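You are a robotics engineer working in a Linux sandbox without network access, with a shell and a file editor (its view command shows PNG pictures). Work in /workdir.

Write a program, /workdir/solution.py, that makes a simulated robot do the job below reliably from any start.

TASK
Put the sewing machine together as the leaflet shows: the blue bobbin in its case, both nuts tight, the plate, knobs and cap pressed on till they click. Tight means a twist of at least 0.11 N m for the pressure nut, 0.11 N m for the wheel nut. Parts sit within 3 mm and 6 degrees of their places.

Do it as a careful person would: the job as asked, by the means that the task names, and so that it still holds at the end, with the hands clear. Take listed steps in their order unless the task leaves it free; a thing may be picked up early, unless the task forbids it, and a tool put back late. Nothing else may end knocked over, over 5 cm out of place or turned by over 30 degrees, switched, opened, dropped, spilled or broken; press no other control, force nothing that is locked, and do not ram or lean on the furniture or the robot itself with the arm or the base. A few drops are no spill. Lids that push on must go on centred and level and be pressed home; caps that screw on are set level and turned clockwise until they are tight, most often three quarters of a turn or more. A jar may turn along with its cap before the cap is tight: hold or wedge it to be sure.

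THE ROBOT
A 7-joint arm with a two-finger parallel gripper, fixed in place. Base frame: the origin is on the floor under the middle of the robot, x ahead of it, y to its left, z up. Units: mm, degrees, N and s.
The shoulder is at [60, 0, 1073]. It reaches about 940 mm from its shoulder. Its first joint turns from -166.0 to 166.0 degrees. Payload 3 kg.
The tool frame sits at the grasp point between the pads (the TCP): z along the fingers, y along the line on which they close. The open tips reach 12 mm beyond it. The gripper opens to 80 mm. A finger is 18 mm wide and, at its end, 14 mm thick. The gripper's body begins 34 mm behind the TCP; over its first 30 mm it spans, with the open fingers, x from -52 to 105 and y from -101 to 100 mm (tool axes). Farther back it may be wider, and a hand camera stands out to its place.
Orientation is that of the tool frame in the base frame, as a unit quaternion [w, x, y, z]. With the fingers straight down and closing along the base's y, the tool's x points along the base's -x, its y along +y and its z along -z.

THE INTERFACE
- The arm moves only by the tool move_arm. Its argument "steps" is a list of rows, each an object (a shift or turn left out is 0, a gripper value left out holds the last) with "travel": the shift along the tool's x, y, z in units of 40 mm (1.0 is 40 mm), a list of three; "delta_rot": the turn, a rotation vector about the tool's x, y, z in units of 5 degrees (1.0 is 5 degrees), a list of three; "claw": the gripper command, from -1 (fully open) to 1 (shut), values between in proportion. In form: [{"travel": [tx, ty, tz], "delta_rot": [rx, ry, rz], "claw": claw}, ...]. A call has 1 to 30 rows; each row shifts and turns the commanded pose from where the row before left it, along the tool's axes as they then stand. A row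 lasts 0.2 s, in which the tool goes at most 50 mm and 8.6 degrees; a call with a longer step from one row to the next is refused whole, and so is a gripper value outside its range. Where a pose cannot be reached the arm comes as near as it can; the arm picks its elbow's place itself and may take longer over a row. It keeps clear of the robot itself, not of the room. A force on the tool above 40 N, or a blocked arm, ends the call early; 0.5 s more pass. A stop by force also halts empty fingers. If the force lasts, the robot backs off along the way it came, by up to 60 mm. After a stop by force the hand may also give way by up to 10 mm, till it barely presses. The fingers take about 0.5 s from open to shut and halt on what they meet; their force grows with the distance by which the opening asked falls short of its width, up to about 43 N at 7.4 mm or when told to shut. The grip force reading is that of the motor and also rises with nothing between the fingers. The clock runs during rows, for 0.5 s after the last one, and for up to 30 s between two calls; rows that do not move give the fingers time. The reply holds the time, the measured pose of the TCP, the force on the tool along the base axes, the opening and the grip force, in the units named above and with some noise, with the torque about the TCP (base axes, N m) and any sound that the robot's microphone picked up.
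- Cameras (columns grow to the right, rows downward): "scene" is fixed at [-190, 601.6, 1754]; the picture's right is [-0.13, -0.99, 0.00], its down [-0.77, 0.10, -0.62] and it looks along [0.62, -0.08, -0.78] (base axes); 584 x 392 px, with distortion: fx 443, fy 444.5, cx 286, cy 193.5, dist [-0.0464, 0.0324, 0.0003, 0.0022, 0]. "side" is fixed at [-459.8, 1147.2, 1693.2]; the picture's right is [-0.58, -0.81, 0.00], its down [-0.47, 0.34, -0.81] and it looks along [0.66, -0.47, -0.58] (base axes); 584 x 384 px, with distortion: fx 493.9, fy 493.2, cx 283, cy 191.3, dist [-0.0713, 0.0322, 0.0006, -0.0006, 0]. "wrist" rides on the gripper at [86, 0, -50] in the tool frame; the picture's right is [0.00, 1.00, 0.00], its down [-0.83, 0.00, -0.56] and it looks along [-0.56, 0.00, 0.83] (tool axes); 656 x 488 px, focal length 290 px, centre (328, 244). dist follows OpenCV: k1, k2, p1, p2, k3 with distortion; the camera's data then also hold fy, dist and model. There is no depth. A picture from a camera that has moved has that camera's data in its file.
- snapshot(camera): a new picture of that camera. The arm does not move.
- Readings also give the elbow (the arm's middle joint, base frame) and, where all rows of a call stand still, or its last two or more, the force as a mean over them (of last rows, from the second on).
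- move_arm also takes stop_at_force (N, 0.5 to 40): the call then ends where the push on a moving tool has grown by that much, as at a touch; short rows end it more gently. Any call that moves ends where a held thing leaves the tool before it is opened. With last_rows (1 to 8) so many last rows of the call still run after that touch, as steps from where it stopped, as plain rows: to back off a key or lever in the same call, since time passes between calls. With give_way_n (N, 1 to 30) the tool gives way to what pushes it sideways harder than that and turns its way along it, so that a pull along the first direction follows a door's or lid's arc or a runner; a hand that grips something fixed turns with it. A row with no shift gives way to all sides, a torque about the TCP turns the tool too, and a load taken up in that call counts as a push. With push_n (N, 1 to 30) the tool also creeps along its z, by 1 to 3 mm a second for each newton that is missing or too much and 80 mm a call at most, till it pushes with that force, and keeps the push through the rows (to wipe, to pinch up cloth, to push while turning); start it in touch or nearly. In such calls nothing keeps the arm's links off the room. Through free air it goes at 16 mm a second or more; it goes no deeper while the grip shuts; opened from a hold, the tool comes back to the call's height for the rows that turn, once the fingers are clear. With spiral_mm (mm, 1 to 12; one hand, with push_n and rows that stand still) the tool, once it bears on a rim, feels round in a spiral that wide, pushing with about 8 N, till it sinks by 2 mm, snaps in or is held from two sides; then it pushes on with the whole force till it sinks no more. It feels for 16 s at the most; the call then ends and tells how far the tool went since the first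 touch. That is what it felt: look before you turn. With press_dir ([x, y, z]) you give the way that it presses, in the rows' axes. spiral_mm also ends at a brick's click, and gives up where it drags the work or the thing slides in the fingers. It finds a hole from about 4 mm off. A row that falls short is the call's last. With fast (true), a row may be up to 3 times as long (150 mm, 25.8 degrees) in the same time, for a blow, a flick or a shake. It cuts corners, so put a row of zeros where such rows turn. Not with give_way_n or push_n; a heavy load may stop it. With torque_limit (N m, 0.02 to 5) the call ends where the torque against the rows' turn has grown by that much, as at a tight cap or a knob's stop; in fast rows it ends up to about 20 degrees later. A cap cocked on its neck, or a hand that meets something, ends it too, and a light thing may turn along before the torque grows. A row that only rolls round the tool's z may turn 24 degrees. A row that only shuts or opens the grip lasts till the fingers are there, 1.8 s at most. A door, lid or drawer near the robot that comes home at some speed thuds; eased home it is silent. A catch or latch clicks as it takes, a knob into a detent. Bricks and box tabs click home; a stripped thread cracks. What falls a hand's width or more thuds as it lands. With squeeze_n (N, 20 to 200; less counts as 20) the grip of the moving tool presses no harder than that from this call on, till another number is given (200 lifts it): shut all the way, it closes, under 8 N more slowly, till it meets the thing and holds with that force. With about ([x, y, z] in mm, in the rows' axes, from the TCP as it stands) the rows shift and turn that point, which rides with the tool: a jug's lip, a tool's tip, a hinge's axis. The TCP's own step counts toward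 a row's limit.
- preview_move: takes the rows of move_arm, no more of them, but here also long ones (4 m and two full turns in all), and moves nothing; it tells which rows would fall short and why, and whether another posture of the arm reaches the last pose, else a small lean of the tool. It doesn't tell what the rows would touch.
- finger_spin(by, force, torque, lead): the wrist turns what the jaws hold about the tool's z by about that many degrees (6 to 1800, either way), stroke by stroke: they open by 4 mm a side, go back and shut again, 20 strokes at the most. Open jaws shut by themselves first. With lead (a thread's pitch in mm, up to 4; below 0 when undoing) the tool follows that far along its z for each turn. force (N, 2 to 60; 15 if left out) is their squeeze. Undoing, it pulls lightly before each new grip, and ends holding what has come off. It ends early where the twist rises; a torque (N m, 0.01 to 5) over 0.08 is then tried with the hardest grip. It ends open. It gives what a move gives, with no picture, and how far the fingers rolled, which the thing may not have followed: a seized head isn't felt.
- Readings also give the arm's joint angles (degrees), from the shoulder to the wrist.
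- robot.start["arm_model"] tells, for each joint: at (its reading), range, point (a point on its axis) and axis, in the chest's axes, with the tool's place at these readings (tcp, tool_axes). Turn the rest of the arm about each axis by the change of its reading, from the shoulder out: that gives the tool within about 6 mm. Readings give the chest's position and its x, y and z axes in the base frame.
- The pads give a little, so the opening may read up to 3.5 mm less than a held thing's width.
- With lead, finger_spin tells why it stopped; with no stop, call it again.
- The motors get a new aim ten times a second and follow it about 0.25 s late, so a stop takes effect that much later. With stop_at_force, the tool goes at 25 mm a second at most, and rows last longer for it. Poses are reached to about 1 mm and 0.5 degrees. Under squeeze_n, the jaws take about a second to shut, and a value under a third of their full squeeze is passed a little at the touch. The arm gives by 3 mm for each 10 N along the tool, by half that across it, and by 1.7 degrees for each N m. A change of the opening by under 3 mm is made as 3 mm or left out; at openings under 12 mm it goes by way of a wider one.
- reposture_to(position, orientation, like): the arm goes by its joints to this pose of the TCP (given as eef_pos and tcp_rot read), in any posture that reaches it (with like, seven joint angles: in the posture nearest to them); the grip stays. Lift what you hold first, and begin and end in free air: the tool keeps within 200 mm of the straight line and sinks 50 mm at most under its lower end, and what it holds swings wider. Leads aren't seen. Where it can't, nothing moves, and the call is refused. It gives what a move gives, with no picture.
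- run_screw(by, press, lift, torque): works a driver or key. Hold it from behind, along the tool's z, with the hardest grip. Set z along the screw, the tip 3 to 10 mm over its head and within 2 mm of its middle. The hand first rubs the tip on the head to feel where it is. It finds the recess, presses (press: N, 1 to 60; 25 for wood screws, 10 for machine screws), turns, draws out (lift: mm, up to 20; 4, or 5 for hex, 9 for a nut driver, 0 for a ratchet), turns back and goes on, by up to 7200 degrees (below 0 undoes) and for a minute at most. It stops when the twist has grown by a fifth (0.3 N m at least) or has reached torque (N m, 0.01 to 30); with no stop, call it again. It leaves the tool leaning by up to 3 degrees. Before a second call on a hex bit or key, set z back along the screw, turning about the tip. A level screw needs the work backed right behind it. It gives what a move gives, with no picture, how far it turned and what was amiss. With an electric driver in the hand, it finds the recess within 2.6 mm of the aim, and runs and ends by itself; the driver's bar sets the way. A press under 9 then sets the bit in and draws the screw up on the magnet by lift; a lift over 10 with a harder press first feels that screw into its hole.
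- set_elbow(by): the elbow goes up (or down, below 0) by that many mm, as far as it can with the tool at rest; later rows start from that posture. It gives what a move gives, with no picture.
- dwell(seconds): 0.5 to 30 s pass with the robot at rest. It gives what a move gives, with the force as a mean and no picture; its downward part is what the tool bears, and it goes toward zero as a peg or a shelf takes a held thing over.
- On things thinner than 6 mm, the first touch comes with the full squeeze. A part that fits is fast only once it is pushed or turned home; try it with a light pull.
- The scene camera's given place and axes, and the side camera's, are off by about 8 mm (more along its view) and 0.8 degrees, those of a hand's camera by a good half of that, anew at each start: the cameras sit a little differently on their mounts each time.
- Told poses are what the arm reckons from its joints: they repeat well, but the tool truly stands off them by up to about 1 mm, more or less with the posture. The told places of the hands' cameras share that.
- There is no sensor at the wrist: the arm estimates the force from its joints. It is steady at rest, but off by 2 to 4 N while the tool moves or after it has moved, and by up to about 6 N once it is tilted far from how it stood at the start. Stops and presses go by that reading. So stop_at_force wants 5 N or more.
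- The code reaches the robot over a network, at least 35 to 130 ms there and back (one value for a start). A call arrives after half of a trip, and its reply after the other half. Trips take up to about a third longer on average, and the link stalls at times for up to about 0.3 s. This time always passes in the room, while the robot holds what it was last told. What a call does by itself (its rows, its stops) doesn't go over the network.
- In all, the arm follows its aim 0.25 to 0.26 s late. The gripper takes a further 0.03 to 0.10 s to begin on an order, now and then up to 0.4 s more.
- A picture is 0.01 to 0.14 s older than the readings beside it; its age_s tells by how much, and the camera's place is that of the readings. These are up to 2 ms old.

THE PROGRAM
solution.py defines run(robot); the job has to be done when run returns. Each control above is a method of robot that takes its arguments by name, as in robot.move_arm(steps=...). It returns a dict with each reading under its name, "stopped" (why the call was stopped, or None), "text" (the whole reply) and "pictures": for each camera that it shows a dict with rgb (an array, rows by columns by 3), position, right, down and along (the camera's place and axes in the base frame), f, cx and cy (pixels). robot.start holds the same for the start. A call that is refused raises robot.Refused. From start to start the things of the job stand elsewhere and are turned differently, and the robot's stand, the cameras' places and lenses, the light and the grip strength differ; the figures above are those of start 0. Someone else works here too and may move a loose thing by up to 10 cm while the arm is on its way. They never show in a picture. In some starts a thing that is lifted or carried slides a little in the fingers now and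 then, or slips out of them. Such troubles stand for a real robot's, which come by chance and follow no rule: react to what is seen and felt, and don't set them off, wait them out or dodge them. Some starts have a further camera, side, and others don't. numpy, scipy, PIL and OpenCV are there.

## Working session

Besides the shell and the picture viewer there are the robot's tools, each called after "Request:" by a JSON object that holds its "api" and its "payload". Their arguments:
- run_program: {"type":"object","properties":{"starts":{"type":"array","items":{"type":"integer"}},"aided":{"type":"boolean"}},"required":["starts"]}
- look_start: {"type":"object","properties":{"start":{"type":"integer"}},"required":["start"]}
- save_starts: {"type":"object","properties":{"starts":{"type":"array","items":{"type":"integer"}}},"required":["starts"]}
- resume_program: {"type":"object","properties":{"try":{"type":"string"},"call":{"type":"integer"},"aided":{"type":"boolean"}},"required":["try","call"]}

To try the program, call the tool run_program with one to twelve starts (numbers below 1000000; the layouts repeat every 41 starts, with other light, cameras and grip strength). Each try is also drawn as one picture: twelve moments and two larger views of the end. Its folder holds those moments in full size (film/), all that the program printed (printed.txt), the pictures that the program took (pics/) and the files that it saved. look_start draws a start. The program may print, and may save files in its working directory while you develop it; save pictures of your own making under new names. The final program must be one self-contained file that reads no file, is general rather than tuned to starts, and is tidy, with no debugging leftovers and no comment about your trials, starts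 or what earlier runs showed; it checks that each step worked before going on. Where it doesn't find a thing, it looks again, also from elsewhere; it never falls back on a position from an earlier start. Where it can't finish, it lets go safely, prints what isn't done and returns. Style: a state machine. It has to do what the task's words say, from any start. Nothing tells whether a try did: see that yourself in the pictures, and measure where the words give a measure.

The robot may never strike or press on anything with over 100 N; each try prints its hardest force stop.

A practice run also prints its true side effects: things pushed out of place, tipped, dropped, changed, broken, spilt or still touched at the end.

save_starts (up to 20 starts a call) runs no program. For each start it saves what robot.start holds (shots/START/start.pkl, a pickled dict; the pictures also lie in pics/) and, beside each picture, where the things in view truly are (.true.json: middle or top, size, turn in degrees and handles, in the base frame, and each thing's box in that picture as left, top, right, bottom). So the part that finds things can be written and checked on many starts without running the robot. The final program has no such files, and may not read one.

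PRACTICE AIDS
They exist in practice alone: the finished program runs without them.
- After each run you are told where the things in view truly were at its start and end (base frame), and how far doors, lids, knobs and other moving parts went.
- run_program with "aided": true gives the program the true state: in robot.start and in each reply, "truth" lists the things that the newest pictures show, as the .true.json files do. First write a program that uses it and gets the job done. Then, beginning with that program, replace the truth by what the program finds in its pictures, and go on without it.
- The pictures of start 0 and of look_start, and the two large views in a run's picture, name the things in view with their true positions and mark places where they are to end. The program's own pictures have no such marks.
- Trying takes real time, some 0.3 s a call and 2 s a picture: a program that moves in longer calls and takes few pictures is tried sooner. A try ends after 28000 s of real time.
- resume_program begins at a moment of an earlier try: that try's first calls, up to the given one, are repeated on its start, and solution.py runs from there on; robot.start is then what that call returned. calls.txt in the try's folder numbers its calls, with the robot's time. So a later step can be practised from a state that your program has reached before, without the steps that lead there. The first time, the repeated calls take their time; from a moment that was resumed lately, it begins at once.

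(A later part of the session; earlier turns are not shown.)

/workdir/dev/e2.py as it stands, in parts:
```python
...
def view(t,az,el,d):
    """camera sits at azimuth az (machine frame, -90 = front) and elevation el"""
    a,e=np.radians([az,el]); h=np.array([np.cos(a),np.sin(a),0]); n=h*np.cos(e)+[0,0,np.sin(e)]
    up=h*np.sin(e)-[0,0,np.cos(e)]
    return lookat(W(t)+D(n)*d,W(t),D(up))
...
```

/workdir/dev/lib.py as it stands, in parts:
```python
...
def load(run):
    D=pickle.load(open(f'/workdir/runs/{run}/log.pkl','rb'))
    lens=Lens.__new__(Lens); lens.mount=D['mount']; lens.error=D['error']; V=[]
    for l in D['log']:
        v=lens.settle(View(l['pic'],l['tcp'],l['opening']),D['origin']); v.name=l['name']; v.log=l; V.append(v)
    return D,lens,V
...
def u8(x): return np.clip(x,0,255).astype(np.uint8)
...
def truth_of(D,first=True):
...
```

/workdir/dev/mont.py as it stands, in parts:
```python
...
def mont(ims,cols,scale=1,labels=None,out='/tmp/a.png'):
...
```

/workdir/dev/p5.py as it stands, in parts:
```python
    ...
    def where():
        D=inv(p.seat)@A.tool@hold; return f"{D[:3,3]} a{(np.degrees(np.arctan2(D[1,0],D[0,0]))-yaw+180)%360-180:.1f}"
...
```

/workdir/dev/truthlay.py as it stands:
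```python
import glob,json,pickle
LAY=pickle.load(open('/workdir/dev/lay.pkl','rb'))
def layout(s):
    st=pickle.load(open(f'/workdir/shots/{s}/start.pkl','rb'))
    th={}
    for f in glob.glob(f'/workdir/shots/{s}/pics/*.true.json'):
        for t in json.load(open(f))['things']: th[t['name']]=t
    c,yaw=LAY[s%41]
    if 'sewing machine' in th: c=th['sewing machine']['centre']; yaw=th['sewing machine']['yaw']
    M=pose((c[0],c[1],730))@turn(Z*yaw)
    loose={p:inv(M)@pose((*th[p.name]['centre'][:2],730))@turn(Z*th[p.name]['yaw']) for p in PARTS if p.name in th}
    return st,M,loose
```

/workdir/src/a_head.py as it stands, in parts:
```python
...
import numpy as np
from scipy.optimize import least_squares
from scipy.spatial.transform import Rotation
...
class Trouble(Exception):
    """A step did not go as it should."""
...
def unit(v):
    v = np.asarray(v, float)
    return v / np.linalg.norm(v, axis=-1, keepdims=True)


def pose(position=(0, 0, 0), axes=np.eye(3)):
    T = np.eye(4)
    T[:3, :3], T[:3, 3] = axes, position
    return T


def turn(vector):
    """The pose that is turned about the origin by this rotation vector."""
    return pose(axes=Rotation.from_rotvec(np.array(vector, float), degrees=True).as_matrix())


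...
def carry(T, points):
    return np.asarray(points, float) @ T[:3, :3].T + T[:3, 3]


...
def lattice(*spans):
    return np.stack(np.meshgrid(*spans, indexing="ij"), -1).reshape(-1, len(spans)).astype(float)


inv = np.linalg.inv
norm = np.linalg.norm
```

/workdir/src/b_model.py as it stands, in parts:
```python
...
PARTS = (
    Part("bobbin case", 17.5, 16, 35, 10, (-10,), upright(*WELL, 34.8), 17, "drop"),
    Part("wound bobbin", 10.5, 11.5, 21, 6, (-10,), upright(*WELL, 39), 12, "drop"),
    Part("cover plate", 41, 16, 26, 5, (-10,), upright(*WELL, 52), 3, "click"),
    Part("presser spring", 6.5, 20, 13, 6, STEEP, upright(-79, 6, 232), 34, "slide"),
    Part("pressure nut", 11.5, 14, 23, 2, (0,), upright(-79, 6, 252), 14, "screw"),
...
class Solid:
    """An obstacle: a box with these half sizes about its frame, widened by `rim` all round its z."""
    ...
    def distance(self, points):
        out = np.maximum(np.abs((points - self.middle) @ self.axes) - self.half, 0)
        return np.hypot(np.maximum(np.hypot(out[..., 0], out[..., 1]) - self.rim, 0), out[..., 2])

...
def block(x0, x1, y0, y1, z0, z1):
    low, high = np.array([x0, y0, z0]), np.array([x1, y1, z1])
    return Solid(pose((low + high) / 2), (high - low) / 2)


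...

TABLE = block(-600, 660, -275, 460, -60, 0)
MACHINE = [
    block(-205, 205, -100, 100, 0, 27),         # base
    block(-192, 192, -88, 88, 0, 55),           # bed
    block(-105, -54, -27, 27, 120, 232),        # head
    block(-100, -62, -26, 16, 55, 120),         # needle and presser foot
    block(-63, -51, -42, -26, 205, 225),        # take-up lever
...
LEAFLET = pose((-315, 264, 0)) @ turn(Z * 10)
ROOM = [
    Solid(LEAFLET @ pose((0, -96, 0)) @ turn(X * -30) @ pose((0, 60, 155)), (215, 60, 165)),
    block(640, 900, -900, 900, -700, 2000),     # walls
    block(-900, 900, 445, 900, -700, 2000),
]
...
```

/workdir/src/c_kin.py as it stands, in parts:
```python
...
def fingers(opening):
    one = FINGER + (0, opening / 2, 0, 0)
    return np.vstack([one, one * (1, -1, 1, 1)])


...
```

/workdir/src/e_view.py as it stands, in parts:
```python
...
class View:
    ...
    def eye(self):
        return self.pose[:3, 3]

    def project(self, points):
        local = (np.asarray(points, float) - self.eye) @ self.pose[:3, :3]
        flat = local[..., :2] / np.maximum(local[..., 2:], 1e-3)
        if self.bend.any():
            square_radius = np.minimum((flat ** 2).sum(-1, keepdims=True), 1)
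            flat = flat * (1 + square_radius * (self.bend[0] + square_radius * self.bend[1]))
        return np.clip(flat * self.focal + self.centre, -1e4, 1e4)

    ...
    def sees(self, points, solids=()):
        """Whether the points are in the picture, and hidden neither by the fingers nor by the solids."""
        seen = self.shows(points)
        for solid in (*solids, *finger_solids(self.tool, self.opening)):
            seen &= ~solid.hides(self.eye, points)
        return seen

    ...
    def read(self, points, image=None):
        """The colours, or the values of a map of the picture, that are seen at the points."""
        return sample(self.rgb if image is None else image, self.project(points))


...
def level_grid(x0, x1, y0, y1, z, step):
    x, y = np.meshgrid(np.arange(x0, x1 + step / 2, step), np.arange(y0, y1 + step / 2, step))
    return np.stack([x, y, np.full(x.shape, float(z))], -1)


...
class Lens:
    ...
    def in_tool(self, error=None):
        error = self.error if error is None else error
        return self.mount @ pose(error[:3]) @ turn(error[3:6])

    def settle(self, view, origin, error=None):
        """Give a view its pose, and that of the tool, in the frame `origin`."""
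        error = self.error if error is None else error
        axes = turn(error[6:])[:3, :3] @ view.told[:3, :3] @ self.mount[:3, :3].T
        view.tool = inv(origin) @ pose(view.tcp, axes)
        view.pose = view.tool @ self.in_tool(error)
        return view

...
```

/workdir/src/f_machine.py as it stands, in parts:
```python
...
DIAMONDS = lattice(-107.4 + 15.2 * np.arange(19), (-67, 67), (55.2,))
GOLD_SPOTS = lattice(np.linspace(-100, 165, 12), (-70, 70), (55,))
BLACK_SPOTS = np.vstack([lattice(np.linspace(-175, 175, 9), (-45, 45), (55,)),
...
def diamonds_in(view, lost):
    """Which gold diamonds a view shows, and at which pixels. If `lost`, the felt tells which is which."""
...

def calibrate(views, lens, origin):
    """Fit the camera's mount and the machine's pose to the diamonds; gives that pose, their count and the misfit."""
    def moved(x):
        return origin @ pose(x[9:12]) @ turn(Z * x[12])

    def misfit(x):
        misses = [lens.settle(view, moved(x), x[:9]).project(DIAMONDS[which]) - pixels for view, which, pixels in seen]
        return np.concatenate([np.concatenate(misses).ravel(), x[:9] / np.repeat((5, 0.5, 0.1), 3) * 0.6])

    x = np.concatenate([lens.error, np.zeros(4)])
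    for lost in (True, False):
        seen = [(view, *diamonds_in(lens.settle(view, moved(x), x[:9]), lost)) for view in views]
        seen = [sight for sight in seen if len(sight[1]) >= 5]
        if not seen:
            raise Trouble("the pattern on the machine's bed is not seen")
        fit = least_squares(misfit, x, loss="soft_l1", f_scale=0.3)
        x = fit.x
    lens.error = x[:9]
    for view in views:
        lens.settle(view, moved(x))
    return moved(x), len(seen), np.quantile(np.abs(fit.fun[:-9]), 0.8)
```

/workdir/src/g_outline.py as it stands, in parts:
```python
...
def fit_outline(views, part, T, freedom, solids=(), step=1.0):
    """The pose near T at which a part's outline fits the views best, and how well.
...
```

```bash
cd /workdir && cat > /tmp/v.py <<'EOF'
exec(open('/workdir/dev/lib.py').read())
for s in (17,40,27,9,5,12):
    D,lens,V=load(f'016_start{s}')
    print(s,D['origin'][2,3].round(2),lens.error,{k:v for k,v in V[0].log['pic'].items() if k in('f','fy','cx','cy','dist')})
    for v in V:
        w,px=diamonds_in(v,False)
        if len(w): r=v.project(DIAMONDS[w])-px; print('   ',len(w),r.mean(0),r.std(0),round(v.log['pic']['age_s'],2),v.eye.round(0))
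EOF
python3 /tmp/v.py
```

```text
17 728.34 [-3.08 -5.7  -2.01 -0.56  0.41  0.43  0.06 -0.   -0.05] {'f': 290.1, 'cx': 328.0, 'cy': 244.0}
    19 [-0.03  0.05] [0.05 0.04] 0.02 [  14. -133.  543.]
    21 [0.12 0.1 ] [0.1  0.08] 0.05 [-194. -115.  419.]
    29 [-0.09  0.05] [0.14 0.07] 0.05 [-112. -227.  333.]
    32 [ 0.04 -0.15] [0.08 0.06] 0.03 [ 129. -226.  334.]
    19 [-0.25  0.16] [0.11 0.11] 0.03 [227. -96. 419.]
    38 [0.03 0.08] [0.05 0.05] 0.04 [ 27.  -3. 440.]
    31 [ 0.   -0.18] [0.14 0.13] 0.03 [  24. -205.  337.]
40 728.35 [ 0.35 -0.68 -6.13  0.36 -0.05  0.5   0.05  0.04  0.02] {'f': 290.1, 'cx': 328.0, 'cy': 244.0}
    19 [-0.1  0.1] [0.05 0.03] 0.04 [  -9. -144.  547.]
    21 [ 0.1  -0.02] [0.08 0.06] 0.05 [-190. -108.  420.]
    26 [-0.13 -0.05] [0.15 0.09] 0.02 [-110. -229.  329.]
    27 [ 0.15 -0.09] [0.16 0.09] 0.04 [ 133. -227.  330.]
    19 [-0.22  0.2 ] [0.11 0.1 ] 0.03 [222. -95. 420.]
    38 [0.03 0.13] [0.05 0.03] 0.02 [ 31.  -4. 440.]
    31 [ 0.   -0.14] [0.21 0.07] 0.04 [  22. -199.  339.]
27 729.43 [-0.18  6.02  9.53 -0.75  0.3  -0.42  0.04  0.    0.1 ] {'f': 290.1, 'cx': 328.0, 'cy': 244.0}
    19 [-0.03 -0.01] [0.04 0.03] 0.1 [  -9. -120.  532.]
    22 [ 0.05 -0.01] [0.07 0.14] 0.1 [-183. -120.  419.]
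    30 [-0.12  0.08] [0.13 0.06] 0.1 [-107. -242.  327.]
    32 [-0.09 -0.13] [0.06 0.12] 0.13 [ 123. -243.  329.]
    19 [ 0.   -0.02] [0.04 0.03] 0.09 [ 215. -112.  420.]
    33 [0.09 0.09] [0.06 0.1 ] 0.12 [ 32. -31. 439.]
    31 [0.09 0.01] [0.2  0.05] 0.12 [  21. -205.  342.]
9 730.48 [-4.24  2.29 10.04  0.26 -0.12  0.01  0.09 -0.1  -0.06] {'f': 290.1, 'cx': 328.0, 'cy': 244.0}
    19 [ 0.   -0.01] [0.03 0.03] 0.09 [  -5. -122.  529.]
    21 [0.03 0.08] [0.06 0.07] 0.08 [-190. -110.  420.]
    30 [0.08 0.13] [0.1  0.06] 0.07 [-115. -225.  331.]
    32 [-0.12 -0.07] [0.09 0.05] 0.08 [ 121. -226.  332.]
    19 [-0.05  0.01] [0.06 0.13] 0.07 [215. -92. 421.]
    38 [ 0.02 -0.05] [0.05 0.04] 0.07 [ 22. -11. 441.]
    31 [ 0.01 -0.06] [0.21 0.07] 0.08 [  21. -192.  342.]
5 730.36 [ 1.31 -5.93  0.02 -0.2  -0.52  0.25  0.02 -0.01  0.05] {'f': 290.1, 'cx': 328.0, 'cy': 244.0}
    19 [0.03 0.05] [0.04 0.03] 0.02 [  12. -115.  539.]
    21 [-0.02 -0.12] [0.02 0.03] 0.05 [-194. -107.  420.]
    21 [-0.01 -0.04] [0.07 0.03] 0.03 [-107. -221.  334.]
    25 [-0.01  0.03] [0.07 0.05] 0.04 [ 133. -220.  334.]
    19 [-0.04 -0.05] [0.06 0.05] 0.04 [227. -97. 420.]
    38 [-0.    0.01] [0.04 0.03] 0.03 [ 33.   1. 441.]
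    31 [ 0.01 -0.01] [0.21 0.03] 0.04 [  21. -200.  338.]
12 730.28 [ 0.33  3.44 -5.95 -0.07 -0.15  0.01  0.   -0.01 -0.06] {'f': 290.1, 'cx': 328.0, 'cy': 244.0}
    19 [0.08 0.01] [0.05 0.02] 0.04 [   5. -111.  546.]
    20 [0.01 0.1 ] [0.02 0.03] 0.03 [-187. -113.  419.]
    30 [-0.07  0.07] [0.22 0.1 ] 0.02 [-110. -240.  326.]
    32 [-0.08 -0.07] [0.05 0.07] 0.05 [ 129. -238.  326.]
    19 [-0.02 -0.1 ] [0.03 0.03] 0.02 [ 217. -103.  419.]
    37 [0.01 0.02] [0.06 0.06] 0.02 [ 30. -17. 439.]
    31 [ 0.1  -0.04] [0.2  0.03] 0.02 [  19. -203.  340.]
```

```bash
cd /workdir && cat > /tmp/v.py <<'EOF'
exec(open('/workdir/dev/lib.py').read())
import glob
for s in (17,40,27,9,5,12,0,3,4,23,25,39):
    D,lens,V=load(f'016_start{s}'); origin=D['origin']
    seen=[(v,*diamonds_in(v,False)) for v in V]; seen=[x for x in seen if len(x[1])>4]
    out=f'{s:2d}'
    for mode in ('plain','f','tilt','z','joints'):
        def mis(x):
            o=origin@pose(x[9:12])@turn((x[14]*(mode=='tilt'),x[15]*(mode=='tilt'),x[12])); r=[]
            for v,w,px in seen:
                v.focal=np.array([290.1,290.1])*(1+x[13]*(mode=='f')/100)
                r.append(lens.settle(v,o,x[:9]).project(DIAMONDS[w])-px)
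            return np.concatenate([np.concatenate(r).ravel(),x[:9]/np.repeat((5,.5,.1),3)*.6,x[13:]*.1,[(o[2,3]-730.35)*30*(mode=='z')]])
        if mode=='joints': continue
        f=least_squares(mis,np.concatenate([D['error'],np.zeros(7)]),loss='soft_l1',f_scale=.3)
        out+=f' | {mode} {np.sqrt((f.fun[:-13]**2).mean()):.3f} o{f.x[9:11]} z{origin[2,3]+f.x[11]:.2f} '+{'f':f'{f.x[13]:.2f}','tilt':f'{f.x[14:]}'}.get(mode,'')
    print(out)
EOF
python3 /tmp/v.py
```

```text
17 | plain 0.140 o[ 0.1  -0.03] z728.36  | f 0.140 o[ 0.1  -0.03] z728.37 -0.04 | tilt 0.137 o[-0.13  0.1 ] z728.44 [0.05 0.08] | z 0.298 o[ 0.19 -0.31] z729.96 
40 | plain 0.153 o[ 0.09 -0.04] z728.38  | f 0.153 o[ 0.09 -0.04] z728.38 -0.01 | tilt 0.152 o[ 0.01 -0.01] z728.40 [0.01 0.03] | z 0.324 o[ 0.2  -0.48] z730.08 
27 | plain 0.125 o[-0. -0.] z729.43  | f 0.125 o[ 0.01 -0.  ] z729.40 0.29 | tilt 0.123 o[ 0.01 -0.22] z729.35 [-0.09  0.  ] | z 0.189 o[0.07 0.05] z730.34 
 9 | plain 0.110 o[0.08 0.05] z730.49  | f 0.110 o[0.08 0.05] z730.49 -0.01 | tilt 0.104 o[0.05 0.4 ] z730.60 [ 0.14 -0.  ] | z 0.113 o[0.08 0.04] z730.35 
 5 | plain 0.081 o[0.07 0.04] z730.36  | f 0.078 o[0.06 0.01] z730.32 0.38 | tilt 0.081 o[0.06 0.11] z730.38 [0.03 0.  ] | z 0.081 o[0.07 0.05] z730.35 
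12 | plain 0.118 o[-0.   -0.01] z730.28  | f 0.118 o[-0.   -0.01] z730.28 -0.06 | tilt 0.117 o[0.05 0.05] z730.29 [ 0.03 -0.02] | z 0.118 o[ 0.   -0.01] z730.35 
 0 | plain 0.106 o[0.17 0.05] z729.96  | f 0.106 o[0.17 0.05] z729.95 0.13 | tilt 0.103 o[0.  0.3] z730.07 [0.1  0.05] | z 0.122 o[0.17 0.03] z730.35 
 3 | plain 0.099 o[0.26 0.14] z730.31  | f 0.098 o[0.26 0.13] z730.28 0.23 | tilt 0.099 o[0.2  0.23] z730.34 [0.04 0.02] | z 0.099 o[0.26 0.14] z730.35 
 4 | plain 0.111 o[0.06 0.01] z730.42  | f 0.111 o[0.06 0.01] z730.42 -0.00 | tilt 0.107 o[-0.06  0.27] z730.51 [0.11 0.03] | z 0.112 o[0.05 0.02] z730.35 
23 | plain 0.082 o[ 0.07 -0.03] z730.45  | f 0.080 o[ 0.07 -0.05] z730.42 0.26 | tilt 0.069 o[-0.45  0.19] z730.58 [0.09 0.16] | z 0.083 o[ 0.06 -0.01] z730.35 
25 | plain 0.101 o[0.1  0.03] z730.39  | f 0.101 o[0.1  0.03] z730.37 0.12 | tilt 0.099 o[0.14 0.17] z730.43 [ 0.07 -0.02] | z 0.101 o[0.09 0.04] z730.35 
39 | plain 0.110 o[0.   0.02] z730.41  | f 0.109 o[0.01 0.02] z730.38 0.32 | tilt 0.109 o[-0.09  0.01] z730.42 [-0.01  0.03] | z 0.110 o[0.   0.03] z730.35 
```

```bash
cd /workdir && cat > /tmp/v.py <<'EOF'
exec(open('/workdir/dev/lib.py').read())
ims=[];lab=[]
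yy,zz=np.meshgrid(np.arange(30,70,.125),np.arange(18,-22,-.125))
for s in (5,12,17,40,27,9):
    D,lens,V=load(f'016_start{s}'); v=V[0]
    row=[]
    for side in (-1,1):
        P=np.stack([0*yy+9,side*yy,zz],-1); im=np.median([np.sqrt(w.read(carry(w.tool,P))/255)*255 for w in V],0)
        im=u8(im).copy()
        for y in (40,54): im[:,int((y-30)*8)]=(255,0,0)
        for z in (12,0): im[int((18-z)*8)]=(255,0,0)
        row.append(im[:,::side])
    ims.append(np.hstack(row)); lab.append(s)
mont(ims,2,1,lab)
EOF
python3 /tmp/v.py
```

```text
(no output)
```

View /tmp/a.png

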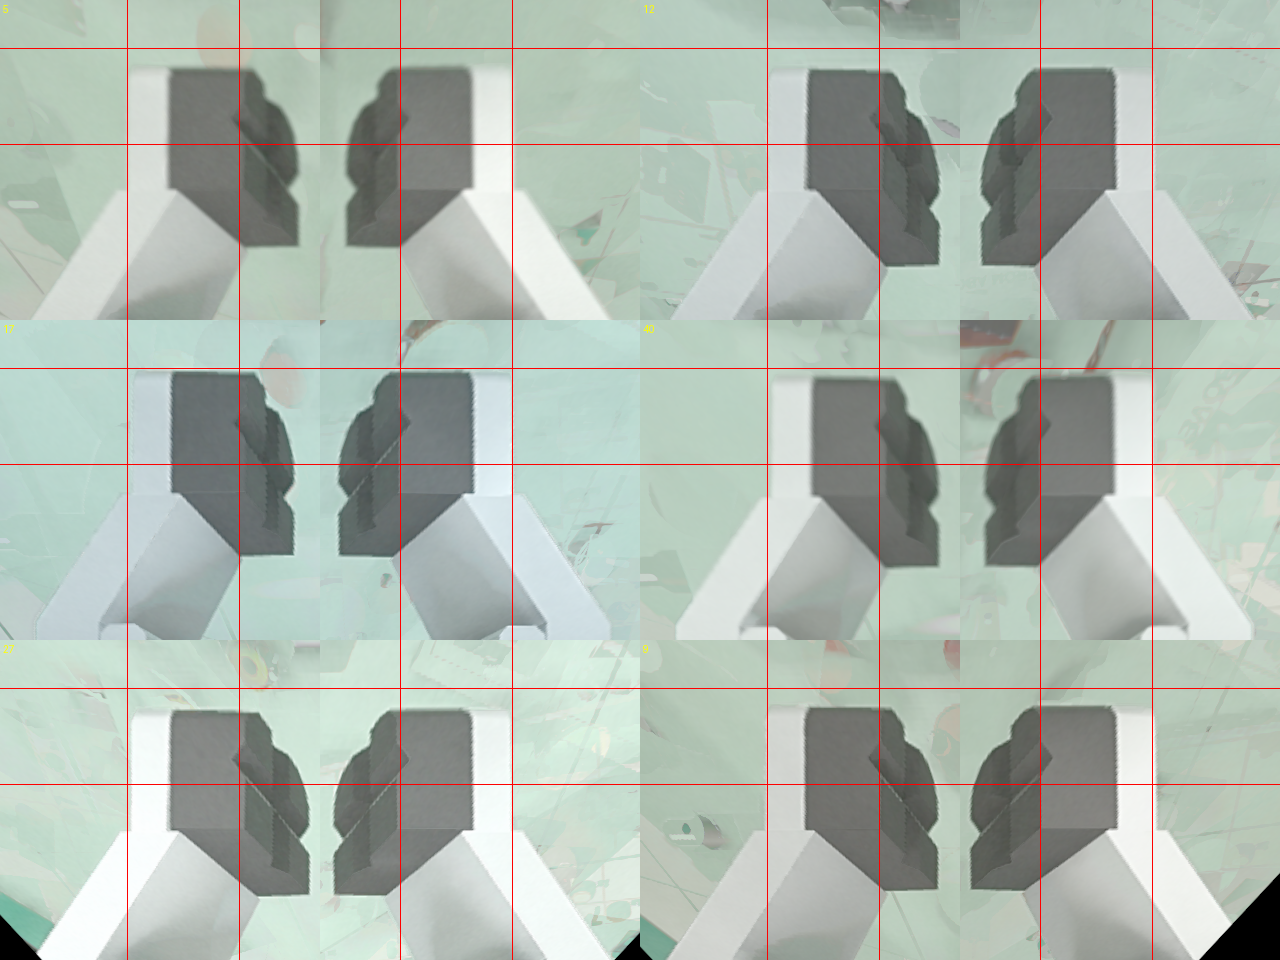

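```bash
cd /workdir && python3 - <<'EOF'
import re
s=open('src/f_machine.py').read()
s=s.replace('''def calibrate(views, lens, origin):''','''def pad_corners_in(views):
    """The pixels at which the views show the outer corners of the open fingers' dark pads."""
    run = np.arange(-5, 5.01, 0.1)
    corners = []
    for corner in PAD_CORNERS:
        outward = Y * np.sign(corner[1])
        for way, aside, offsets in ((outward, Z, np.arange(-11, -4.0)), (Z, outward, np.arange(-6, -2.0))):
            points = corner + run[:, None] * way + offsets[:, None, None] * aside
            light = np.median([view.read(carry(view.tool, points)) for view in views], 0).mean((0, 2))
            rise = np.gradient(light)
            weight = np.maximum(rise - rise.max() / 2, 0)
            corner = corner + way * (weight @ run) / (weight.sum() + 1e-9)
        corners.append(corner)
    return views[0].project(carry(views[0].tool, corners))


def calibrate(views, lens, origin):''')
s=s.replace('''GOLD_SPOTS =''','''PAD_CORNERS = lattice((9,), (-48.8, 48.8), (9.4,))
GOLD_SPOTS =''',1)
open('src/f_machine.py','w').write(s)
EOF
cat > /tmp/v.py <<'EOF'
exec(open('/workdir/dev/lib.py').read())
for s in (17,40,27,9,5,12,0,3,4,23,25,39):
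    D,lens,V=load(f'016_start{s}'); origin=D['origin']
    seen=[(v,*diamonds_in(v,False)) for v in V]; seen=[x for x in seen if len(x[1])>4]
    out=f'{s:2d} '; pc=pad_corners_in(V)
    for mode in ('plain','z','pads'):
        def mis(x):
            o=origin@pose(x[9:12])@turn(Z*x[12]); r=[lens.settle(v,o,x[:9]).project(DIAMONDS[w])-px for v,w,px in seen]
            v=seen[0][0]; r.append((v.project(carry(v.tool,PAD_CORNERS))-pc)*(mode=='pads')*3)
            return np.concatenate([np.concatenate(r).ravel(),x[:9]/np.repeat((5,.5,.1),3)*.6,[(o[2,3]-730.35)*300*(mode=='z')]])
        f=least_squares(mis,np.concatenate([D['error'],np.zeros(4)]),loss='linear' if mode!='plain' else 'soft_l1',f_scale=.3); mis(f.x)
        C=lens.in_tool(f.x[:9]); rays=np.column_stack([(pc-V[0].centre)/290.1,[1,1]])@C[:3,:3].T; P=C[:3,3]+rays*((9-C[0,3])/rays[:,:1])
        out+=f'| {mode} {np.sqrt((f.fun[:-14]**2).mean()):.2f} o{f.x[9:11]} z{origin[2,3]+f.x[11]:.2f} c{P[:,1].mean():.2f} h{np.ptp(P[:,1])/2:.2f} t{P[:,2]} '
    print(out,V[0].opening)
EOF
python3 /tmp/v.py
```

```text
17 | plain 0.14 o[ 0.1  -0.03] z728.36 c0.30 h48.90 t[11.62 11.45] | z 0.35 o[ 0.22 -0.26] z730.35 c0.47 h49.72 t[11.14 10.99] | pads 0.26 o[ 0.3  -0.61] z728.87 c-0.00 h48.77 t[9.48 9.41]  79.9
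40 | plain 0.15 o[ 0.09 -0.04] z728.38 c0.34 h48.95 t[10.93 10.99] | z 0.36 o[ 0.23 -0.42] z730.35 c0.44 h49.83 t[10.73 10.79] | pads 0.21 o[ 0.25 -0.36] z728.65 c0.01 h48.78 t[9.43 9.45]  80.0
27 | plain 0.13 o[-0. -0.] z729.43 c0.17 h48.89 t[9.31 9.48] | z 0.19 o[0.12 0.07] z730.35 c-0.01 h49.25 t[8.99 9.19] | pads 0.13 o[0.04 0.06] z729.34 c0.02 h48.81 t[9.37 9.43]  80.0
 9 | plain 0.11 o[0.08 0.05] z730.49 c0.18 h49.42 t[9.57 9.77] | z 0.11 o[ 0.12 -0.01] z730.35 c0.11 h49.36 t[9.56 9.73] | pads 0.15 o[0.12 0.26] z730.06 c0.02 h48.84 t[9.38 9.45]  80.0
 5 | plain 0.08 o[0.07 0.04] z730.36 c0.08 h48.99 t[9.59 9.72] | z 0.08 o[0.1  0.05] z730.35 c0.03 h48.99 t[9.56 9.68] | pads 0.09 o[0.11 0.12] z730.24 c0.01 h48.82 t[9.38 9.43]  80.2
12 | plain 0.12 o[-0.   -0.01] z730.28 c0.17 h49.31 t[9.38 9.59] | z 0.12 o[ 0.01 -0.01] z730.35 c0.15 h49.35 t[9.36 9.56] | pads 0.16 o[-0.03  0.26] z729.86 c0.02 h48.87 t[9.38 9.45]  80.0
 0 | plain 0.11 o[0.17 0.05] z729.96 c0.27 h48.95 t[9.61 9.89] | z 0.12 o[0.17 0.02] z730.35 c0.31 h49.12 t[9.55 9.83] | pads 0.12 o[0.19 0.01] z729.90 c0.02 h48.81 t[9.36 9.46]  80.0
 3 | plain 0.10 o[0.26 0.14] z730.31 c-0.02 h49.17 t[9.38 9.27] | z 0.10 o[0.33 0.15] z730.35 c-0.02 h49.20 t[9.38 9.28] | pads 0.13 o[0.35 0.37] z729.99 c-0.01 h48.84 t[9.43 9.39]  80.0
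 4 | plain 0.11 o[0.06 0.01] z730.42 c-0.19 h49.29 t[9.73 9.69] | z 0.11 o[ 0.1  -0.01] z730.35 c-0.19 h49.26 t[9.7  9.66] | pads 0.14 o[0.06 0.18] z730.09 c-0.00 h48.85 t[9.42 9.41]  80.0
23 | plain 0.08 o[ 0.07 -0.03] z730.45 c-0.05 h49.18 t[9.55 9.36] | z 0.08 o[0.03 0.01] z730.35 c-0.01 h49.14 t[9.56 9.37] | pads 0.12 o[0.08 0.22] z730.15 c-0.01 h48.84 t[9.45 9.37]  79.9
25 | plain 0.10 o[0.1  0.03] z730.39 c0.11 h49.29 t[9.33 9.41] | z 0.10 o[0.1  0.02] z730.35 c0.11 h49.27 t[9.31 9.4 ] | pads 0.14 o[0.08 0.33] z729.99 c0.01 h48.85 t[9.39 9.42]  80.1
39 | plain 0.11 o[0.   0.02] z730.41 c0.13 h49.08 t[8.77 8.68] | z 0.11 o[0.03 0.05] z730.35 c0.12 h49.06 t[8.79 8.69] | pads 0.16 o[0.07 0.52] z729.99 c-0.01 h48.84 t[9.42 9.37]  80.1
```

```bash
cd /workdir && cat > /tmp/v.py <<'EOF'
exec(open('/workdir/dev/lib.py').read())
import glob,os
res={p.name:[] for p in PARTS}; tabs=[]
for run in [os.path.basename(r) for r in sorted(glob.glob('runs/016_*'))]+['010_start10','010_start24','012_start29']:
    D,lens,V=load(run); S=[v for v in V if v.name=='survey']; L=truth_of(D)
    for p,T in L.items():
        T,sc=fit_outline(S,p,T,(3,3,0,0,0,3*(p.radius==41)),MACHINE)
        tops=[];fl=[];k=0
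        for v in S:
            if not v.sees(carry(T,[Z*p.height/2]),MACHINE+ROOM[:1]).all(): continue
            a=np.linspace(0,2*np.pi,24,endpoint=False); ring=np.column_stack([np.cos(a),np.sin(a),0*a])
            tab=np.median(v.read(carry(T,ring*(p.radius+14))),0)
            r,z={'cover plate':(21,3),'hand wheel':(30,12),'bobbin case':(15,16),'presser spring':(5.5,19)}.get(p.name,(p.radius*.62,p.height))
            top=np.median(v.read(carry(T,ring*r+Z*z)),0); tops.append(np.log((top+10)/(tab+10)))
            e=carry(inv(T),v.eye); near=ring[ring@unit(e)>.3]
            if len(near)>3: fl.append(np.log((np.median(v.read(carry(T,near*p.radius*.93+Z*p.height*.4)),0)+10)/(tab+10)))
        f=lambda c: np.median([[x[0]-x[1],x[2]-x[1],x[1]] for x in c],0) if c else np.full(3,np.nan)
        res[p.name].append([*f(tops),*f(fl),len(tops),sc])
    tabs.append([*tab,*np.log(tab/tab[1])[::2]])
print(np.array(tabs))
for n,r in res.items():
    r=np.array(r); print(f'{n:15s}',len(r),'min',np.nanmin(r,0),'\n'+' '*19+'med',np.nanmedian(r,0),'\n'+' '*19+'max',np.nanmax(r,0))
EOF
python3 /tmp/v.py
```

```text
[[138.15 170.33 153.98  -0.21  -0.1 ]
 [103.58 129.46 112.98  -0.22  -0.14]
 [129.97 174.09 160.67  -0.29  -0.08]
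 [117.05 153.75 144.44  -0.27  -0.06]
 [ 97.79 123.66 107.49  -0.23  -0.14]
 [127.51 159.15 138.99  -0.22  -0.14]
 [ 90.55 112.96  99.82  -0.22  -0.12]
 [140.09 169.74 150.65  -0.19  -0.12]
 [139.24 162.04 141.08  -0.15  -0.14]
 [118.85 147.25 126.    -0.21  -0.16]
 [112.16 139.82 116.52  -0.22  -0.18]
 [125.4  151.44 129.03  -0.19  -0.16]
 [136.42 165.68 145.53  -0.19  -0.13]
 [139.11 161.18 132.79  -0.15  -0.19]
 [117.28 144.99 120.57  -0.21  -0.18]]
bobbin case     15 min [ 0.09  0.08 -0.72 -0.05 -0.03 -1.34  3.    0.67] 
                   med [ 0.11  0.1  -0.62 -0.01  0.01 -1.28  4.    0.73] 
                   max [ 0.15  0.11 -0.44  0.02  0.03 -1.19  6.    0.79]
wound bobbin    15 min [ 0.13  0.06 -0.27 -0.34  0.13 -1.54  3.    0.62] 
                   med [ 0.15  0.08  0.05 -0.12  0.31 -1.3   5.    0.69] 
                   max [ 0.17  0.13  0.28  0.19  0.5  -0.97  6.    0.77]
cover plate     15 min [ 0.11  0.08 -0.3  -0.   -0.   -0.08  3.    0.48] 
                   med [ 0.13  0.09  0.03  0.01  0.01 -0.06  5.    0.56] 
                   max [ 0.18  0.12  0.27  0.03  0.02 -0.05  6.    0.67]
presser spring  15 min [ 0.04  0.04 -0.46  0.    0.   -0.9   3.    0.58] 
                   med [ 0.08  0.07 -0.31  0.04  0.05 -0.75  5.    0.63] 
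                   max [ 0.11  0.08 -0.2   0.09  0.08 -0.55  6.    0.77]
pressure nut    15 min [ 0.25 -0.86 -0.25  0.18 -0.91 -0.91  3.    0.69] 
                   med [ 0.36 -0.78 -0.04  0.19 -0.72 -0.8   5.    0.77] 
                   max [ 0.41 -0.34  0.11  0.22 -0.6  -0.71  7.    0.79]
stitch knob     15 min [ 0.18 -0.04  0.23  0.06 -0.13 -0.66  3.    0.62] 
                   med [ 0.21 -0.03  0.26  0.13 -0.08 -0.43  5.    0.67] 
                   max [ 0.23  0.03  0.31  0.18 -0.05 -0.18  6.    0.71]
tension knob    15 min [ 0.74  0.04 -1.01  0.52 -0.06 -1.4   5.    0.66] 
                   med [ 0.88  0.07 -0.73  0.62 -0.03 -1.33  6.    0.7 ] 
                   max [ 1.2   0.09 -0.51  0.81 -0.   -1.13  7.    0.76]
hand wheel      15 min [ 0.16  0.08 -1.45  0.07  0.02 -0.32  3.    0.6 ] 
                   med [ 0.17  0.09 -1.38  0.09  0.04 -0.25  5.    0.67] 
                   max [ 0.18  0.1  -1.27  0.13  0.05 -0.17  6.    0.71]
wheel nut       15 min [ 0.13  0.03 -0.45 -0.02 -0.02 -0.47  3.    0.37] 
                   med [ 0.15  0.05 -0.14  0.01 -0.   -0.33  5.    0.47] 
                   max [ 0.19  0.1   0.16  0.05  0.03 -0.3   7.    0.64]
empty bobbin    15 min [ 0.12  0.07 -0.21  0.06  0.06 -0.68  3.    0.54] 
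                   med [ 0.14  0.09  0.06  0.11  0.08 -0.37  6.    0.63] 
                   max [0.17 0.11 0.42 0.17 0.1  0.04 6.   0.74]
thread reel     15 min [ 0.16  0.05  0.28 -0.35  0.42 -1.19  3.    0.7 ] 
                   med [ 0.19  0.05  0.33 -0.28  0.57 -0.98  5.    0.74] 
                   max [ 0.2   0.07  0.42 -0.19  0.62 -0.9   6.    0.78]
reel cap        15 min [ 0.16  0.05  0.26  0.08 -0.01 -0.57  4.    0.57] 
                   med [ 0.18  0.06  0.28  0.12  0.02 -0.29  5.    0.64] 
                   max [ 0.2   0.07  0.34  0.15  0.03 -0.05  6.    0.69]
```

```bash
cd /workdir && python3 - <<'EOF'
s=open('src/f_machine.py').read()
s=s.replace("(-48.8, 48.8), (9.4,)","(-49.2, 49.2), (9.45,)")
old=s[s.index('def calibrate('):]
new='''def calibrate(views, lens, origin):
    """Fit the camera's mount, and the machine's pose that it gives, to the diamonds and the open fingers."""
    def moved(x):
        return origin @ pose(x[9:12]) @ turn(Z * x[12])

    def misfit(x):
        misses = [lens.settle(view, moved(x), x[:9]).project(DIAMONDS[which]) - pixels for view, which, pixels in seen]
        if corners is not None:
            misses += 10 * [seen[0][0].project(carry(seen[0][0].tool, PAD_CORNERS)) - corners]
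        return np.concatenate([np.concatenate(misses).ravel(), x[:9] / np.repeat((5, 0.5, 0.1), 3) * 0.6])

    x = np.concatenate([lens.error, np.zeros(4)])
    for lost in (True, False):
        seen = [(view, *diamonds_in(lens.settle(view, moved(x), x[:9]), lost)) for view in views]
        seen = [sight for sight in seen if len(sight[1]) >= 5]
        if len(seen) <= len(views) // 2:
            raise Trouble("the pattern on the machine's bed is not seen")
        corners = None if lost or len(seen) < 3 else pad_corners_in(views)
        fit = least_squares(misfit, x, loss="soft_l1", f_scale=0.3)
        x = fit.x
    if np.quantile(np.abs(fit.fun[:-9]), 0.8) > 0.7:
        raise Trouble("the pictures of the machine do not agree")
    lens.error = x[:9]
    for view in views:
        lens.settle(view, moved(x))
    return moved(x)


def machine_in(view):
    """The machine's pose by one view, in the frame in which it was last at the origin; None if it is not there."""
    which, pixels = diamonds_in(view, lost=True)
    if len(which) < 10:
        return None

    def frame(x):
        return pose((x[0], x[1], 0)) @ turn(Z * x[2])

    fit = least_squares(lambda x: (view.project(carry(frame(x), DIAMONDS[which])) - pixels).ravel(), np.zeros(3),
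                        loss="soft_l1", f_scale=0.3)
    return frame(fit.x) if np.quantile(np.abs(fit.fun), 0.8) < 0.7 else None
'''
s=s.replace(old,new)
open('src/f_machine.py','w').write(s)
EOF
cat > src/h_finder.py <<'EOF'


# ---------------------------------------------------------------- finding the loose parts

# Radius and height at which the top is read; the top's and the flank's redness, blueness and
# lightness, as logarithms against those of the table.
COLOURS = {
    "bobbin case": (15, 16, (0.12, 0.10, -0.62), (0.00, 0.01, -1.28)),
    "wound bobbin": (6.5, 11.5, (0.15, 0.08, 0.05), (-0.15, 0.38, -1.30)),
    "cover plate": (21, 3, (0.14, 0.09, 0.03), None),
    "presser spring": (5.5, 19, (0.08, 0.07, -0.35), (0.04, 0.05, -0.75)),
    "pressure nut": (7, 14, (0.36, -0.75, -0.04), (0.19, -0.72, -0.80)),
    "stitch knob": (12, 22, (0.21, -0.02, 0.26), (0.13, -0.08, -0.43)),
    "tension knob": (9, 20, (0.90, 0.07, -0.73), (0.62, -0.03, -1.33)),
    "hand wheel": (30, 12, (0.17, 0.09, -1.38), None),
    "wheel nut": (10, 17, (0.15, 0.06, -0.12), (0.01, 0.00, -0.35)),
    "empty bobbin": (6.5, 11.5, (0.14, 0.09, 0.05), (0.11, 0.08, -0.37)),
    "thread reel": (9.5, 44, (0.19, 0.05, 0.33), (-0.28, 0.57, -0.98)),
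    "reel cap": (8, 15, (0.18, 0.06, 0.28), (0.12, 0.02, -0.29)),
}
CIRCLE = np.array([carry(turn(Z * angle), X) for angle in range(0, 360, 15)])
SCREENS = MACHINE + [LEAFLET_BOARD]


def tones(rgb):
    r, g, b = np.moveaxis(np.log(rgb + 10), -1, 0)
    return np.stack([r - g, b - g, g], -1)


def open_table(points):
    """Whether the points lie over the part of the table on which loose things can stand."""
    inside = (TABLE.distance(points * (1, 1, 0)) < 0.1) & (points[..., 1] > TABLE_FRONT + 3)
    return inside & (MACHINE[0].distance(points) > 2) & (LEAFLET_BOARD.distance(points) > 0)


def table_tone(view):
    points = level_grid(-560, 630, -250, 300, 0, 15).reshape(-1, 3)
    points = points[open_table(points) & view.sees(points, SCREENS)]
    return np.median(tones(view.read(points)), 0) if len(points) > 20 else None


def oddness(views, points, screens):
    """How unlike the table the points look in the view that shows the least of it: over 1 on a thing, NaN if unseen."""
    least = np.full(points.shape[:-1], np.nan, np.float32)
    for view in views:
        tone = table_tone(view)
        if tone is not None:
            odd = norm((tones(cv2.GaussianBlur(view.rgb, (0, 0), 1)) - tone) / (0.09, 0.09, 0.7), axis=-1)
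            least = np.fmin(least, np.where(view.sees(points, screens), view.read(points, odd.astype(np.float32)), np.nan))
    return least


def blobs(views, screens):
    """The middle and the radius of each thing that the views show on the table."""
    points = level_grid(-560, 630, TABLE_FRONT, 330, 6, 2.5)
    found = ((oddness(views, points, screens) > 1) & open_table(points)).astype(np.uint8)
    found = cv2.morphologyEx(found, cv2.MORPH_CLOSE, np.ones((2, 2), np.uint8), anchor=(0, 0))
    depth = cv2.distanceTransform(found, cv2.DIST_L2, 5) * 2.5
    things = []
    while depth.max() > 4 and len(things) < 40:
        cell = np.unravel_index(cv2.GaussianBlur(depth, (0, 0), 1).argmax(), depth.shape)
        if depth[cell] <= 0:
            break
        things.append((points[cell] * (1, 1, 0), depth[cell]))
        depth[norm(points - points[cell], axis=-1) < 1.3 * depth[cell] + 9] = 0
    return things


def colour_misfit(views, part, T, screens):
    """How unlike the part the colours at this pose are; up to about 1 for the part itself."""
    radius, height, top, flank = COLOURS[part.name]
    readings = [], []
    for view in views:
        tone = table_tone(view)
        near = CIRCLE[CIRCLE @ unit(carry(inv(T), view.eye)) > 0.3]
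        rings = CIRCLE * radius + Z * height, near * part.radius * 0.93 + Z * part.height * 0.4
        for reading, ring in zip(readings, rings):
            points = carry(T, ring)
            points = points[view.sees(points, screens)]
            if tone is not None and len(points) > 3:
                reading.append(np.median(tones(view.read(points)), 0) - tone)
    misses = [(np.median(reading, 0) - wanted) / (np.abs(wanted) * (0.3, 0.3, 0) + (0.07, 0.07, 0.5))
              for reading, wanted in zip(readings, (top, flank)) if reading and wanted]
    return float(np.mean(norm(misses, axis=1))) if misses else 9.0


def examine(views, part, T, reach, screens):
    """The pose within `reach` of T at which the part stands best, and how sure that is."""
    spin = (90 if reach > 8 else 8) * (part.name == "cover plate")
    T, score = fit_outline(views, part, T, (reach, reach, 0, 0, 0, spin), screens, step=1.5 if reach > 5 else 1)
    return T, score / (1 + (colour_misfit(views, part, T, screens) / 2) ** 2)


def find_parts(views, parts, screens):
    """The poses of those of the parts that the views show standing on the table."""
    things = blobs(views, screens)
    poses, scores = {}, np.zeros((len(things), len(parts)))
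    for i, (middle, radius) in enumerate(things):
        seeing = sorted((view for view in views if view.sees(middle[None] + Z * 8, screens)[0]),
                        key=lambda view: norm(view.eye - middle))[:3]
        for k, part in enumerate(parts):
            if 0.45 * min(part.radius, 28) - 2 < radius < 1.3 * part.radius + 6:
                poses[i, k], scores[i, k] = examine(seeing, part, pose(middle), 6 + part.height / 4 + part.radius / 6, screens)
    pairs = zip(*linear_sum_assignment(scores ** 2, maximize=True))
    return {parts[k]: poses[i, k] for i, k in pairs if scores[i, k] > 0.27}, scores, things
EOF
python3 - <<'EOF'
s=open('/workdir/src/a_head.py').read()
s=s.replace("import least_squares","import least_squares, linear_sum_assignment"); open('/workdir/src/a_head.py','w').write(s)
s=open('/workdir/src/b_model.py').read()
s=s.replace("TABLE = block(-600, 660, -275, 460, -60, 0)","TABLE_FRONT = -265.0\nTABLE = block(-600, 660, TABLE_FRONT - 10, 460, -60, 0)")
s=s.replace('''ROOM = [
    Solid(LEAFLET @ pose((0, -96, 0)) @ turn(X * -30) @ pose((0, 60, 155)), (215, 60, 165)),
''','''LEAFLET_BOARD = Solid(LEAFLET @ pose((0, -96, 0)) @ turn(X * -30) @ pose((0, 60, 155)), (215, 60, 165))
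ROOM = [
    LEAFLET_BOARD,
''')
open('/workdir/src/b_model.py','w').write(s)
EOF
cat > dev/t6.py <<'EOF'
exec(open('/workdir/dev/lib.py').read())
import glob,os
for run in [os.path.basename(r) for r in sorted(glob.glob('runs/016_*'))]+['010_start10','010_start24','012_start29']:
    D,lens,V=load(run); S=[v for v in V if v.name=='survey']
    D['origin']=calibrate(S,lens,D['origin']); L=truth_of(D)
    t=time.time(); F,sc,th=find_parts(S,PARTS,SCREENS); t=time.time()-t
    out=f'{run} z{D["origin"][2,3]:.2f} blobs {len(th)} t{t:.1f} '
    own=[]
    for k,p in enumerate(PARTS):
        i=np.argmin([norm(m-L[p][:3,3]) for m,r in th]); own.append(i)
        e=norm(F[p][:2,3]-L[p][:2,3]) if p in F else np.nan
        other=max(np.delete(sc[:,k],i)); out+=f' {sc[i,k]*100:.0f}/{other*100:.0f}'+('' if e<1.6 else f'[{p.name} {e:.1f} r{th[i][1]:.0f}]')
    print(out,'junk',np.delete(sc,own,0).max(initial=0).round(2))
EOF
python3 dev/t6.py
```

```text
016_start0 z730.08 blobs 27 t24.9  73/25 55/31 53/20 66/29 75/20 66/22 63/24 65/31[hand wheel 1.7 r45] 53/42 63/50 72/16 62/45 junk 0.49
016_start12 z730.19 blobs 24 t23.9  73/33 52/34 50/21 76/35[presser spring 1.6 r5] 77/17 60/21 76/23 69/26 49/40 63/34 75/14 67/29 junk 0.33
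016_start17 z729.22 blobs 25 t25.5  69/32 50/35 60/28 70/42 70/20 68/26 70/28 67/26[hand wheel 1.9 r45] 60/41 63/30 75/21 62/40 junk 0.3
016_start23 z730.43 blobs 28 t25.9  68/22 59/30 48/15 21/28[presser spring 288.8 r10] 67/17 66/29 67/24 63/20 34/38 61/29 72/15 60/35 junk 0.28
016_start25 z730.25 blobs 22 t22.5  71/27 65/28 63/18 57/34[presser spring 1.8 r5] 61/17 63/24 69/23 63/23 38/38 57/46 72/14 63/40 junk 0.46
016_start27 z729.62 blobs 31 t28.1  78/26 73/34 56/18[cover plate 2.3 r27] 56/31[presser spring 2.5 r5] 73/21 64/30 74/26 71/27 51/37 63/73 76/14 65/39 junk 0.37
016_start3 z730.25 blobs 29 t25.1  68/25 56/31 52/14 51/32 72/19 64/20 50/24 62/19 35/37 66/34 72/14 64/35 junk 0.34
016_start39 z730.27 blobs 21 t23.3  72/27 61/29 48/17 60/28[presser spring 2.1 r5] 73/14 67/26 57/24 65/14 45/37 55/31[empty bobbin 1.7 r10] 70/26 60/31 junk 0.27
016_start4 z730.39 blobs 23 t22.1  76/27 54/34 52/19 59/25 38/18 62/25 58/24 71/25 47/44 66/47 67/16 65/38 junk 0.47
016_start40 z728.94 blobs 37 t32.7  72/30 57/35 56/41 56/26 72/19 63/27[stitch knob 1.6 r19] 67/24 64/27 57/41 68/38 72/65[thread reel 1.6 r15] 61/47 junk 0.65
016_start5 z730.48 blobs 22 t22.9  69/25 68/30 53/16 49/32 71/17 64/26 65/23 64/33 38/41 53/35 66/21 59/38 junk 0.33
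016_start9 z730.36 blobs 24 t23.8  75/33 61/31 56/18 60/36 72/19 63/24 71/23 69/29 62/41 60/46 73/15 63/37 junk 0.46
010_start10 z730.35 blobs 21 t26.8  72/33 69/31 49/22 56/32[presser spring 1.8 r5] 73/16 60/28 69/25 65/15 58/38 60/33 66/27 64/35 junk 0.27
010_start24 z730.22 blobs 22 t24.4  73/27 46/31 55/14[cover plate 1.6 r27] 63/39 76/19 68/23 66/24 69/29 45/46 62/35 77/13 65/35 junk 0.29
012_start29 z730.28 blobs 26 t25.6  66/27 44/34 40/15 60/35 73/17 60/22 67/21 64/16 52/41 61/52 71/20 58/32 junk 0.36
```

```bash
cd /workdir && cat > /tmp/v.py <<'EOF'
exec(open('/workdir/dev/lib.py').read())
ims=[]
for run in ('016_start40','016_start23','016_start27','016_start9'):
    D,lens,V=load(run); S=[v for v in V if v.name=='survey']; D['origin']=calibrate(S,lens,D['origin']); L=truth_of(D)
    points = level_grid(-560, 630, TABLE_FRONT, 330, 6, 1.5); o=oddness(S,points,SCREENS)
    im=np.dstack([u8(np.nan_to_num(o)*128)]*3); im[np.isnan(o)]=(0,0,90); im[~open_table(points)]//=3
    for m,r in blobs(S,SCREENS): cv2.circle(im,(int((m[0]+560)/1.5),int((m[1]-TABLE_FRONT)/1.5)),int(r/1.5)+3,(255,0,0),1)
    ims.append(im[::-1])
mont(ims,2)
EOF
python3 /tmp/v.py
```

```text
(no output)
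```

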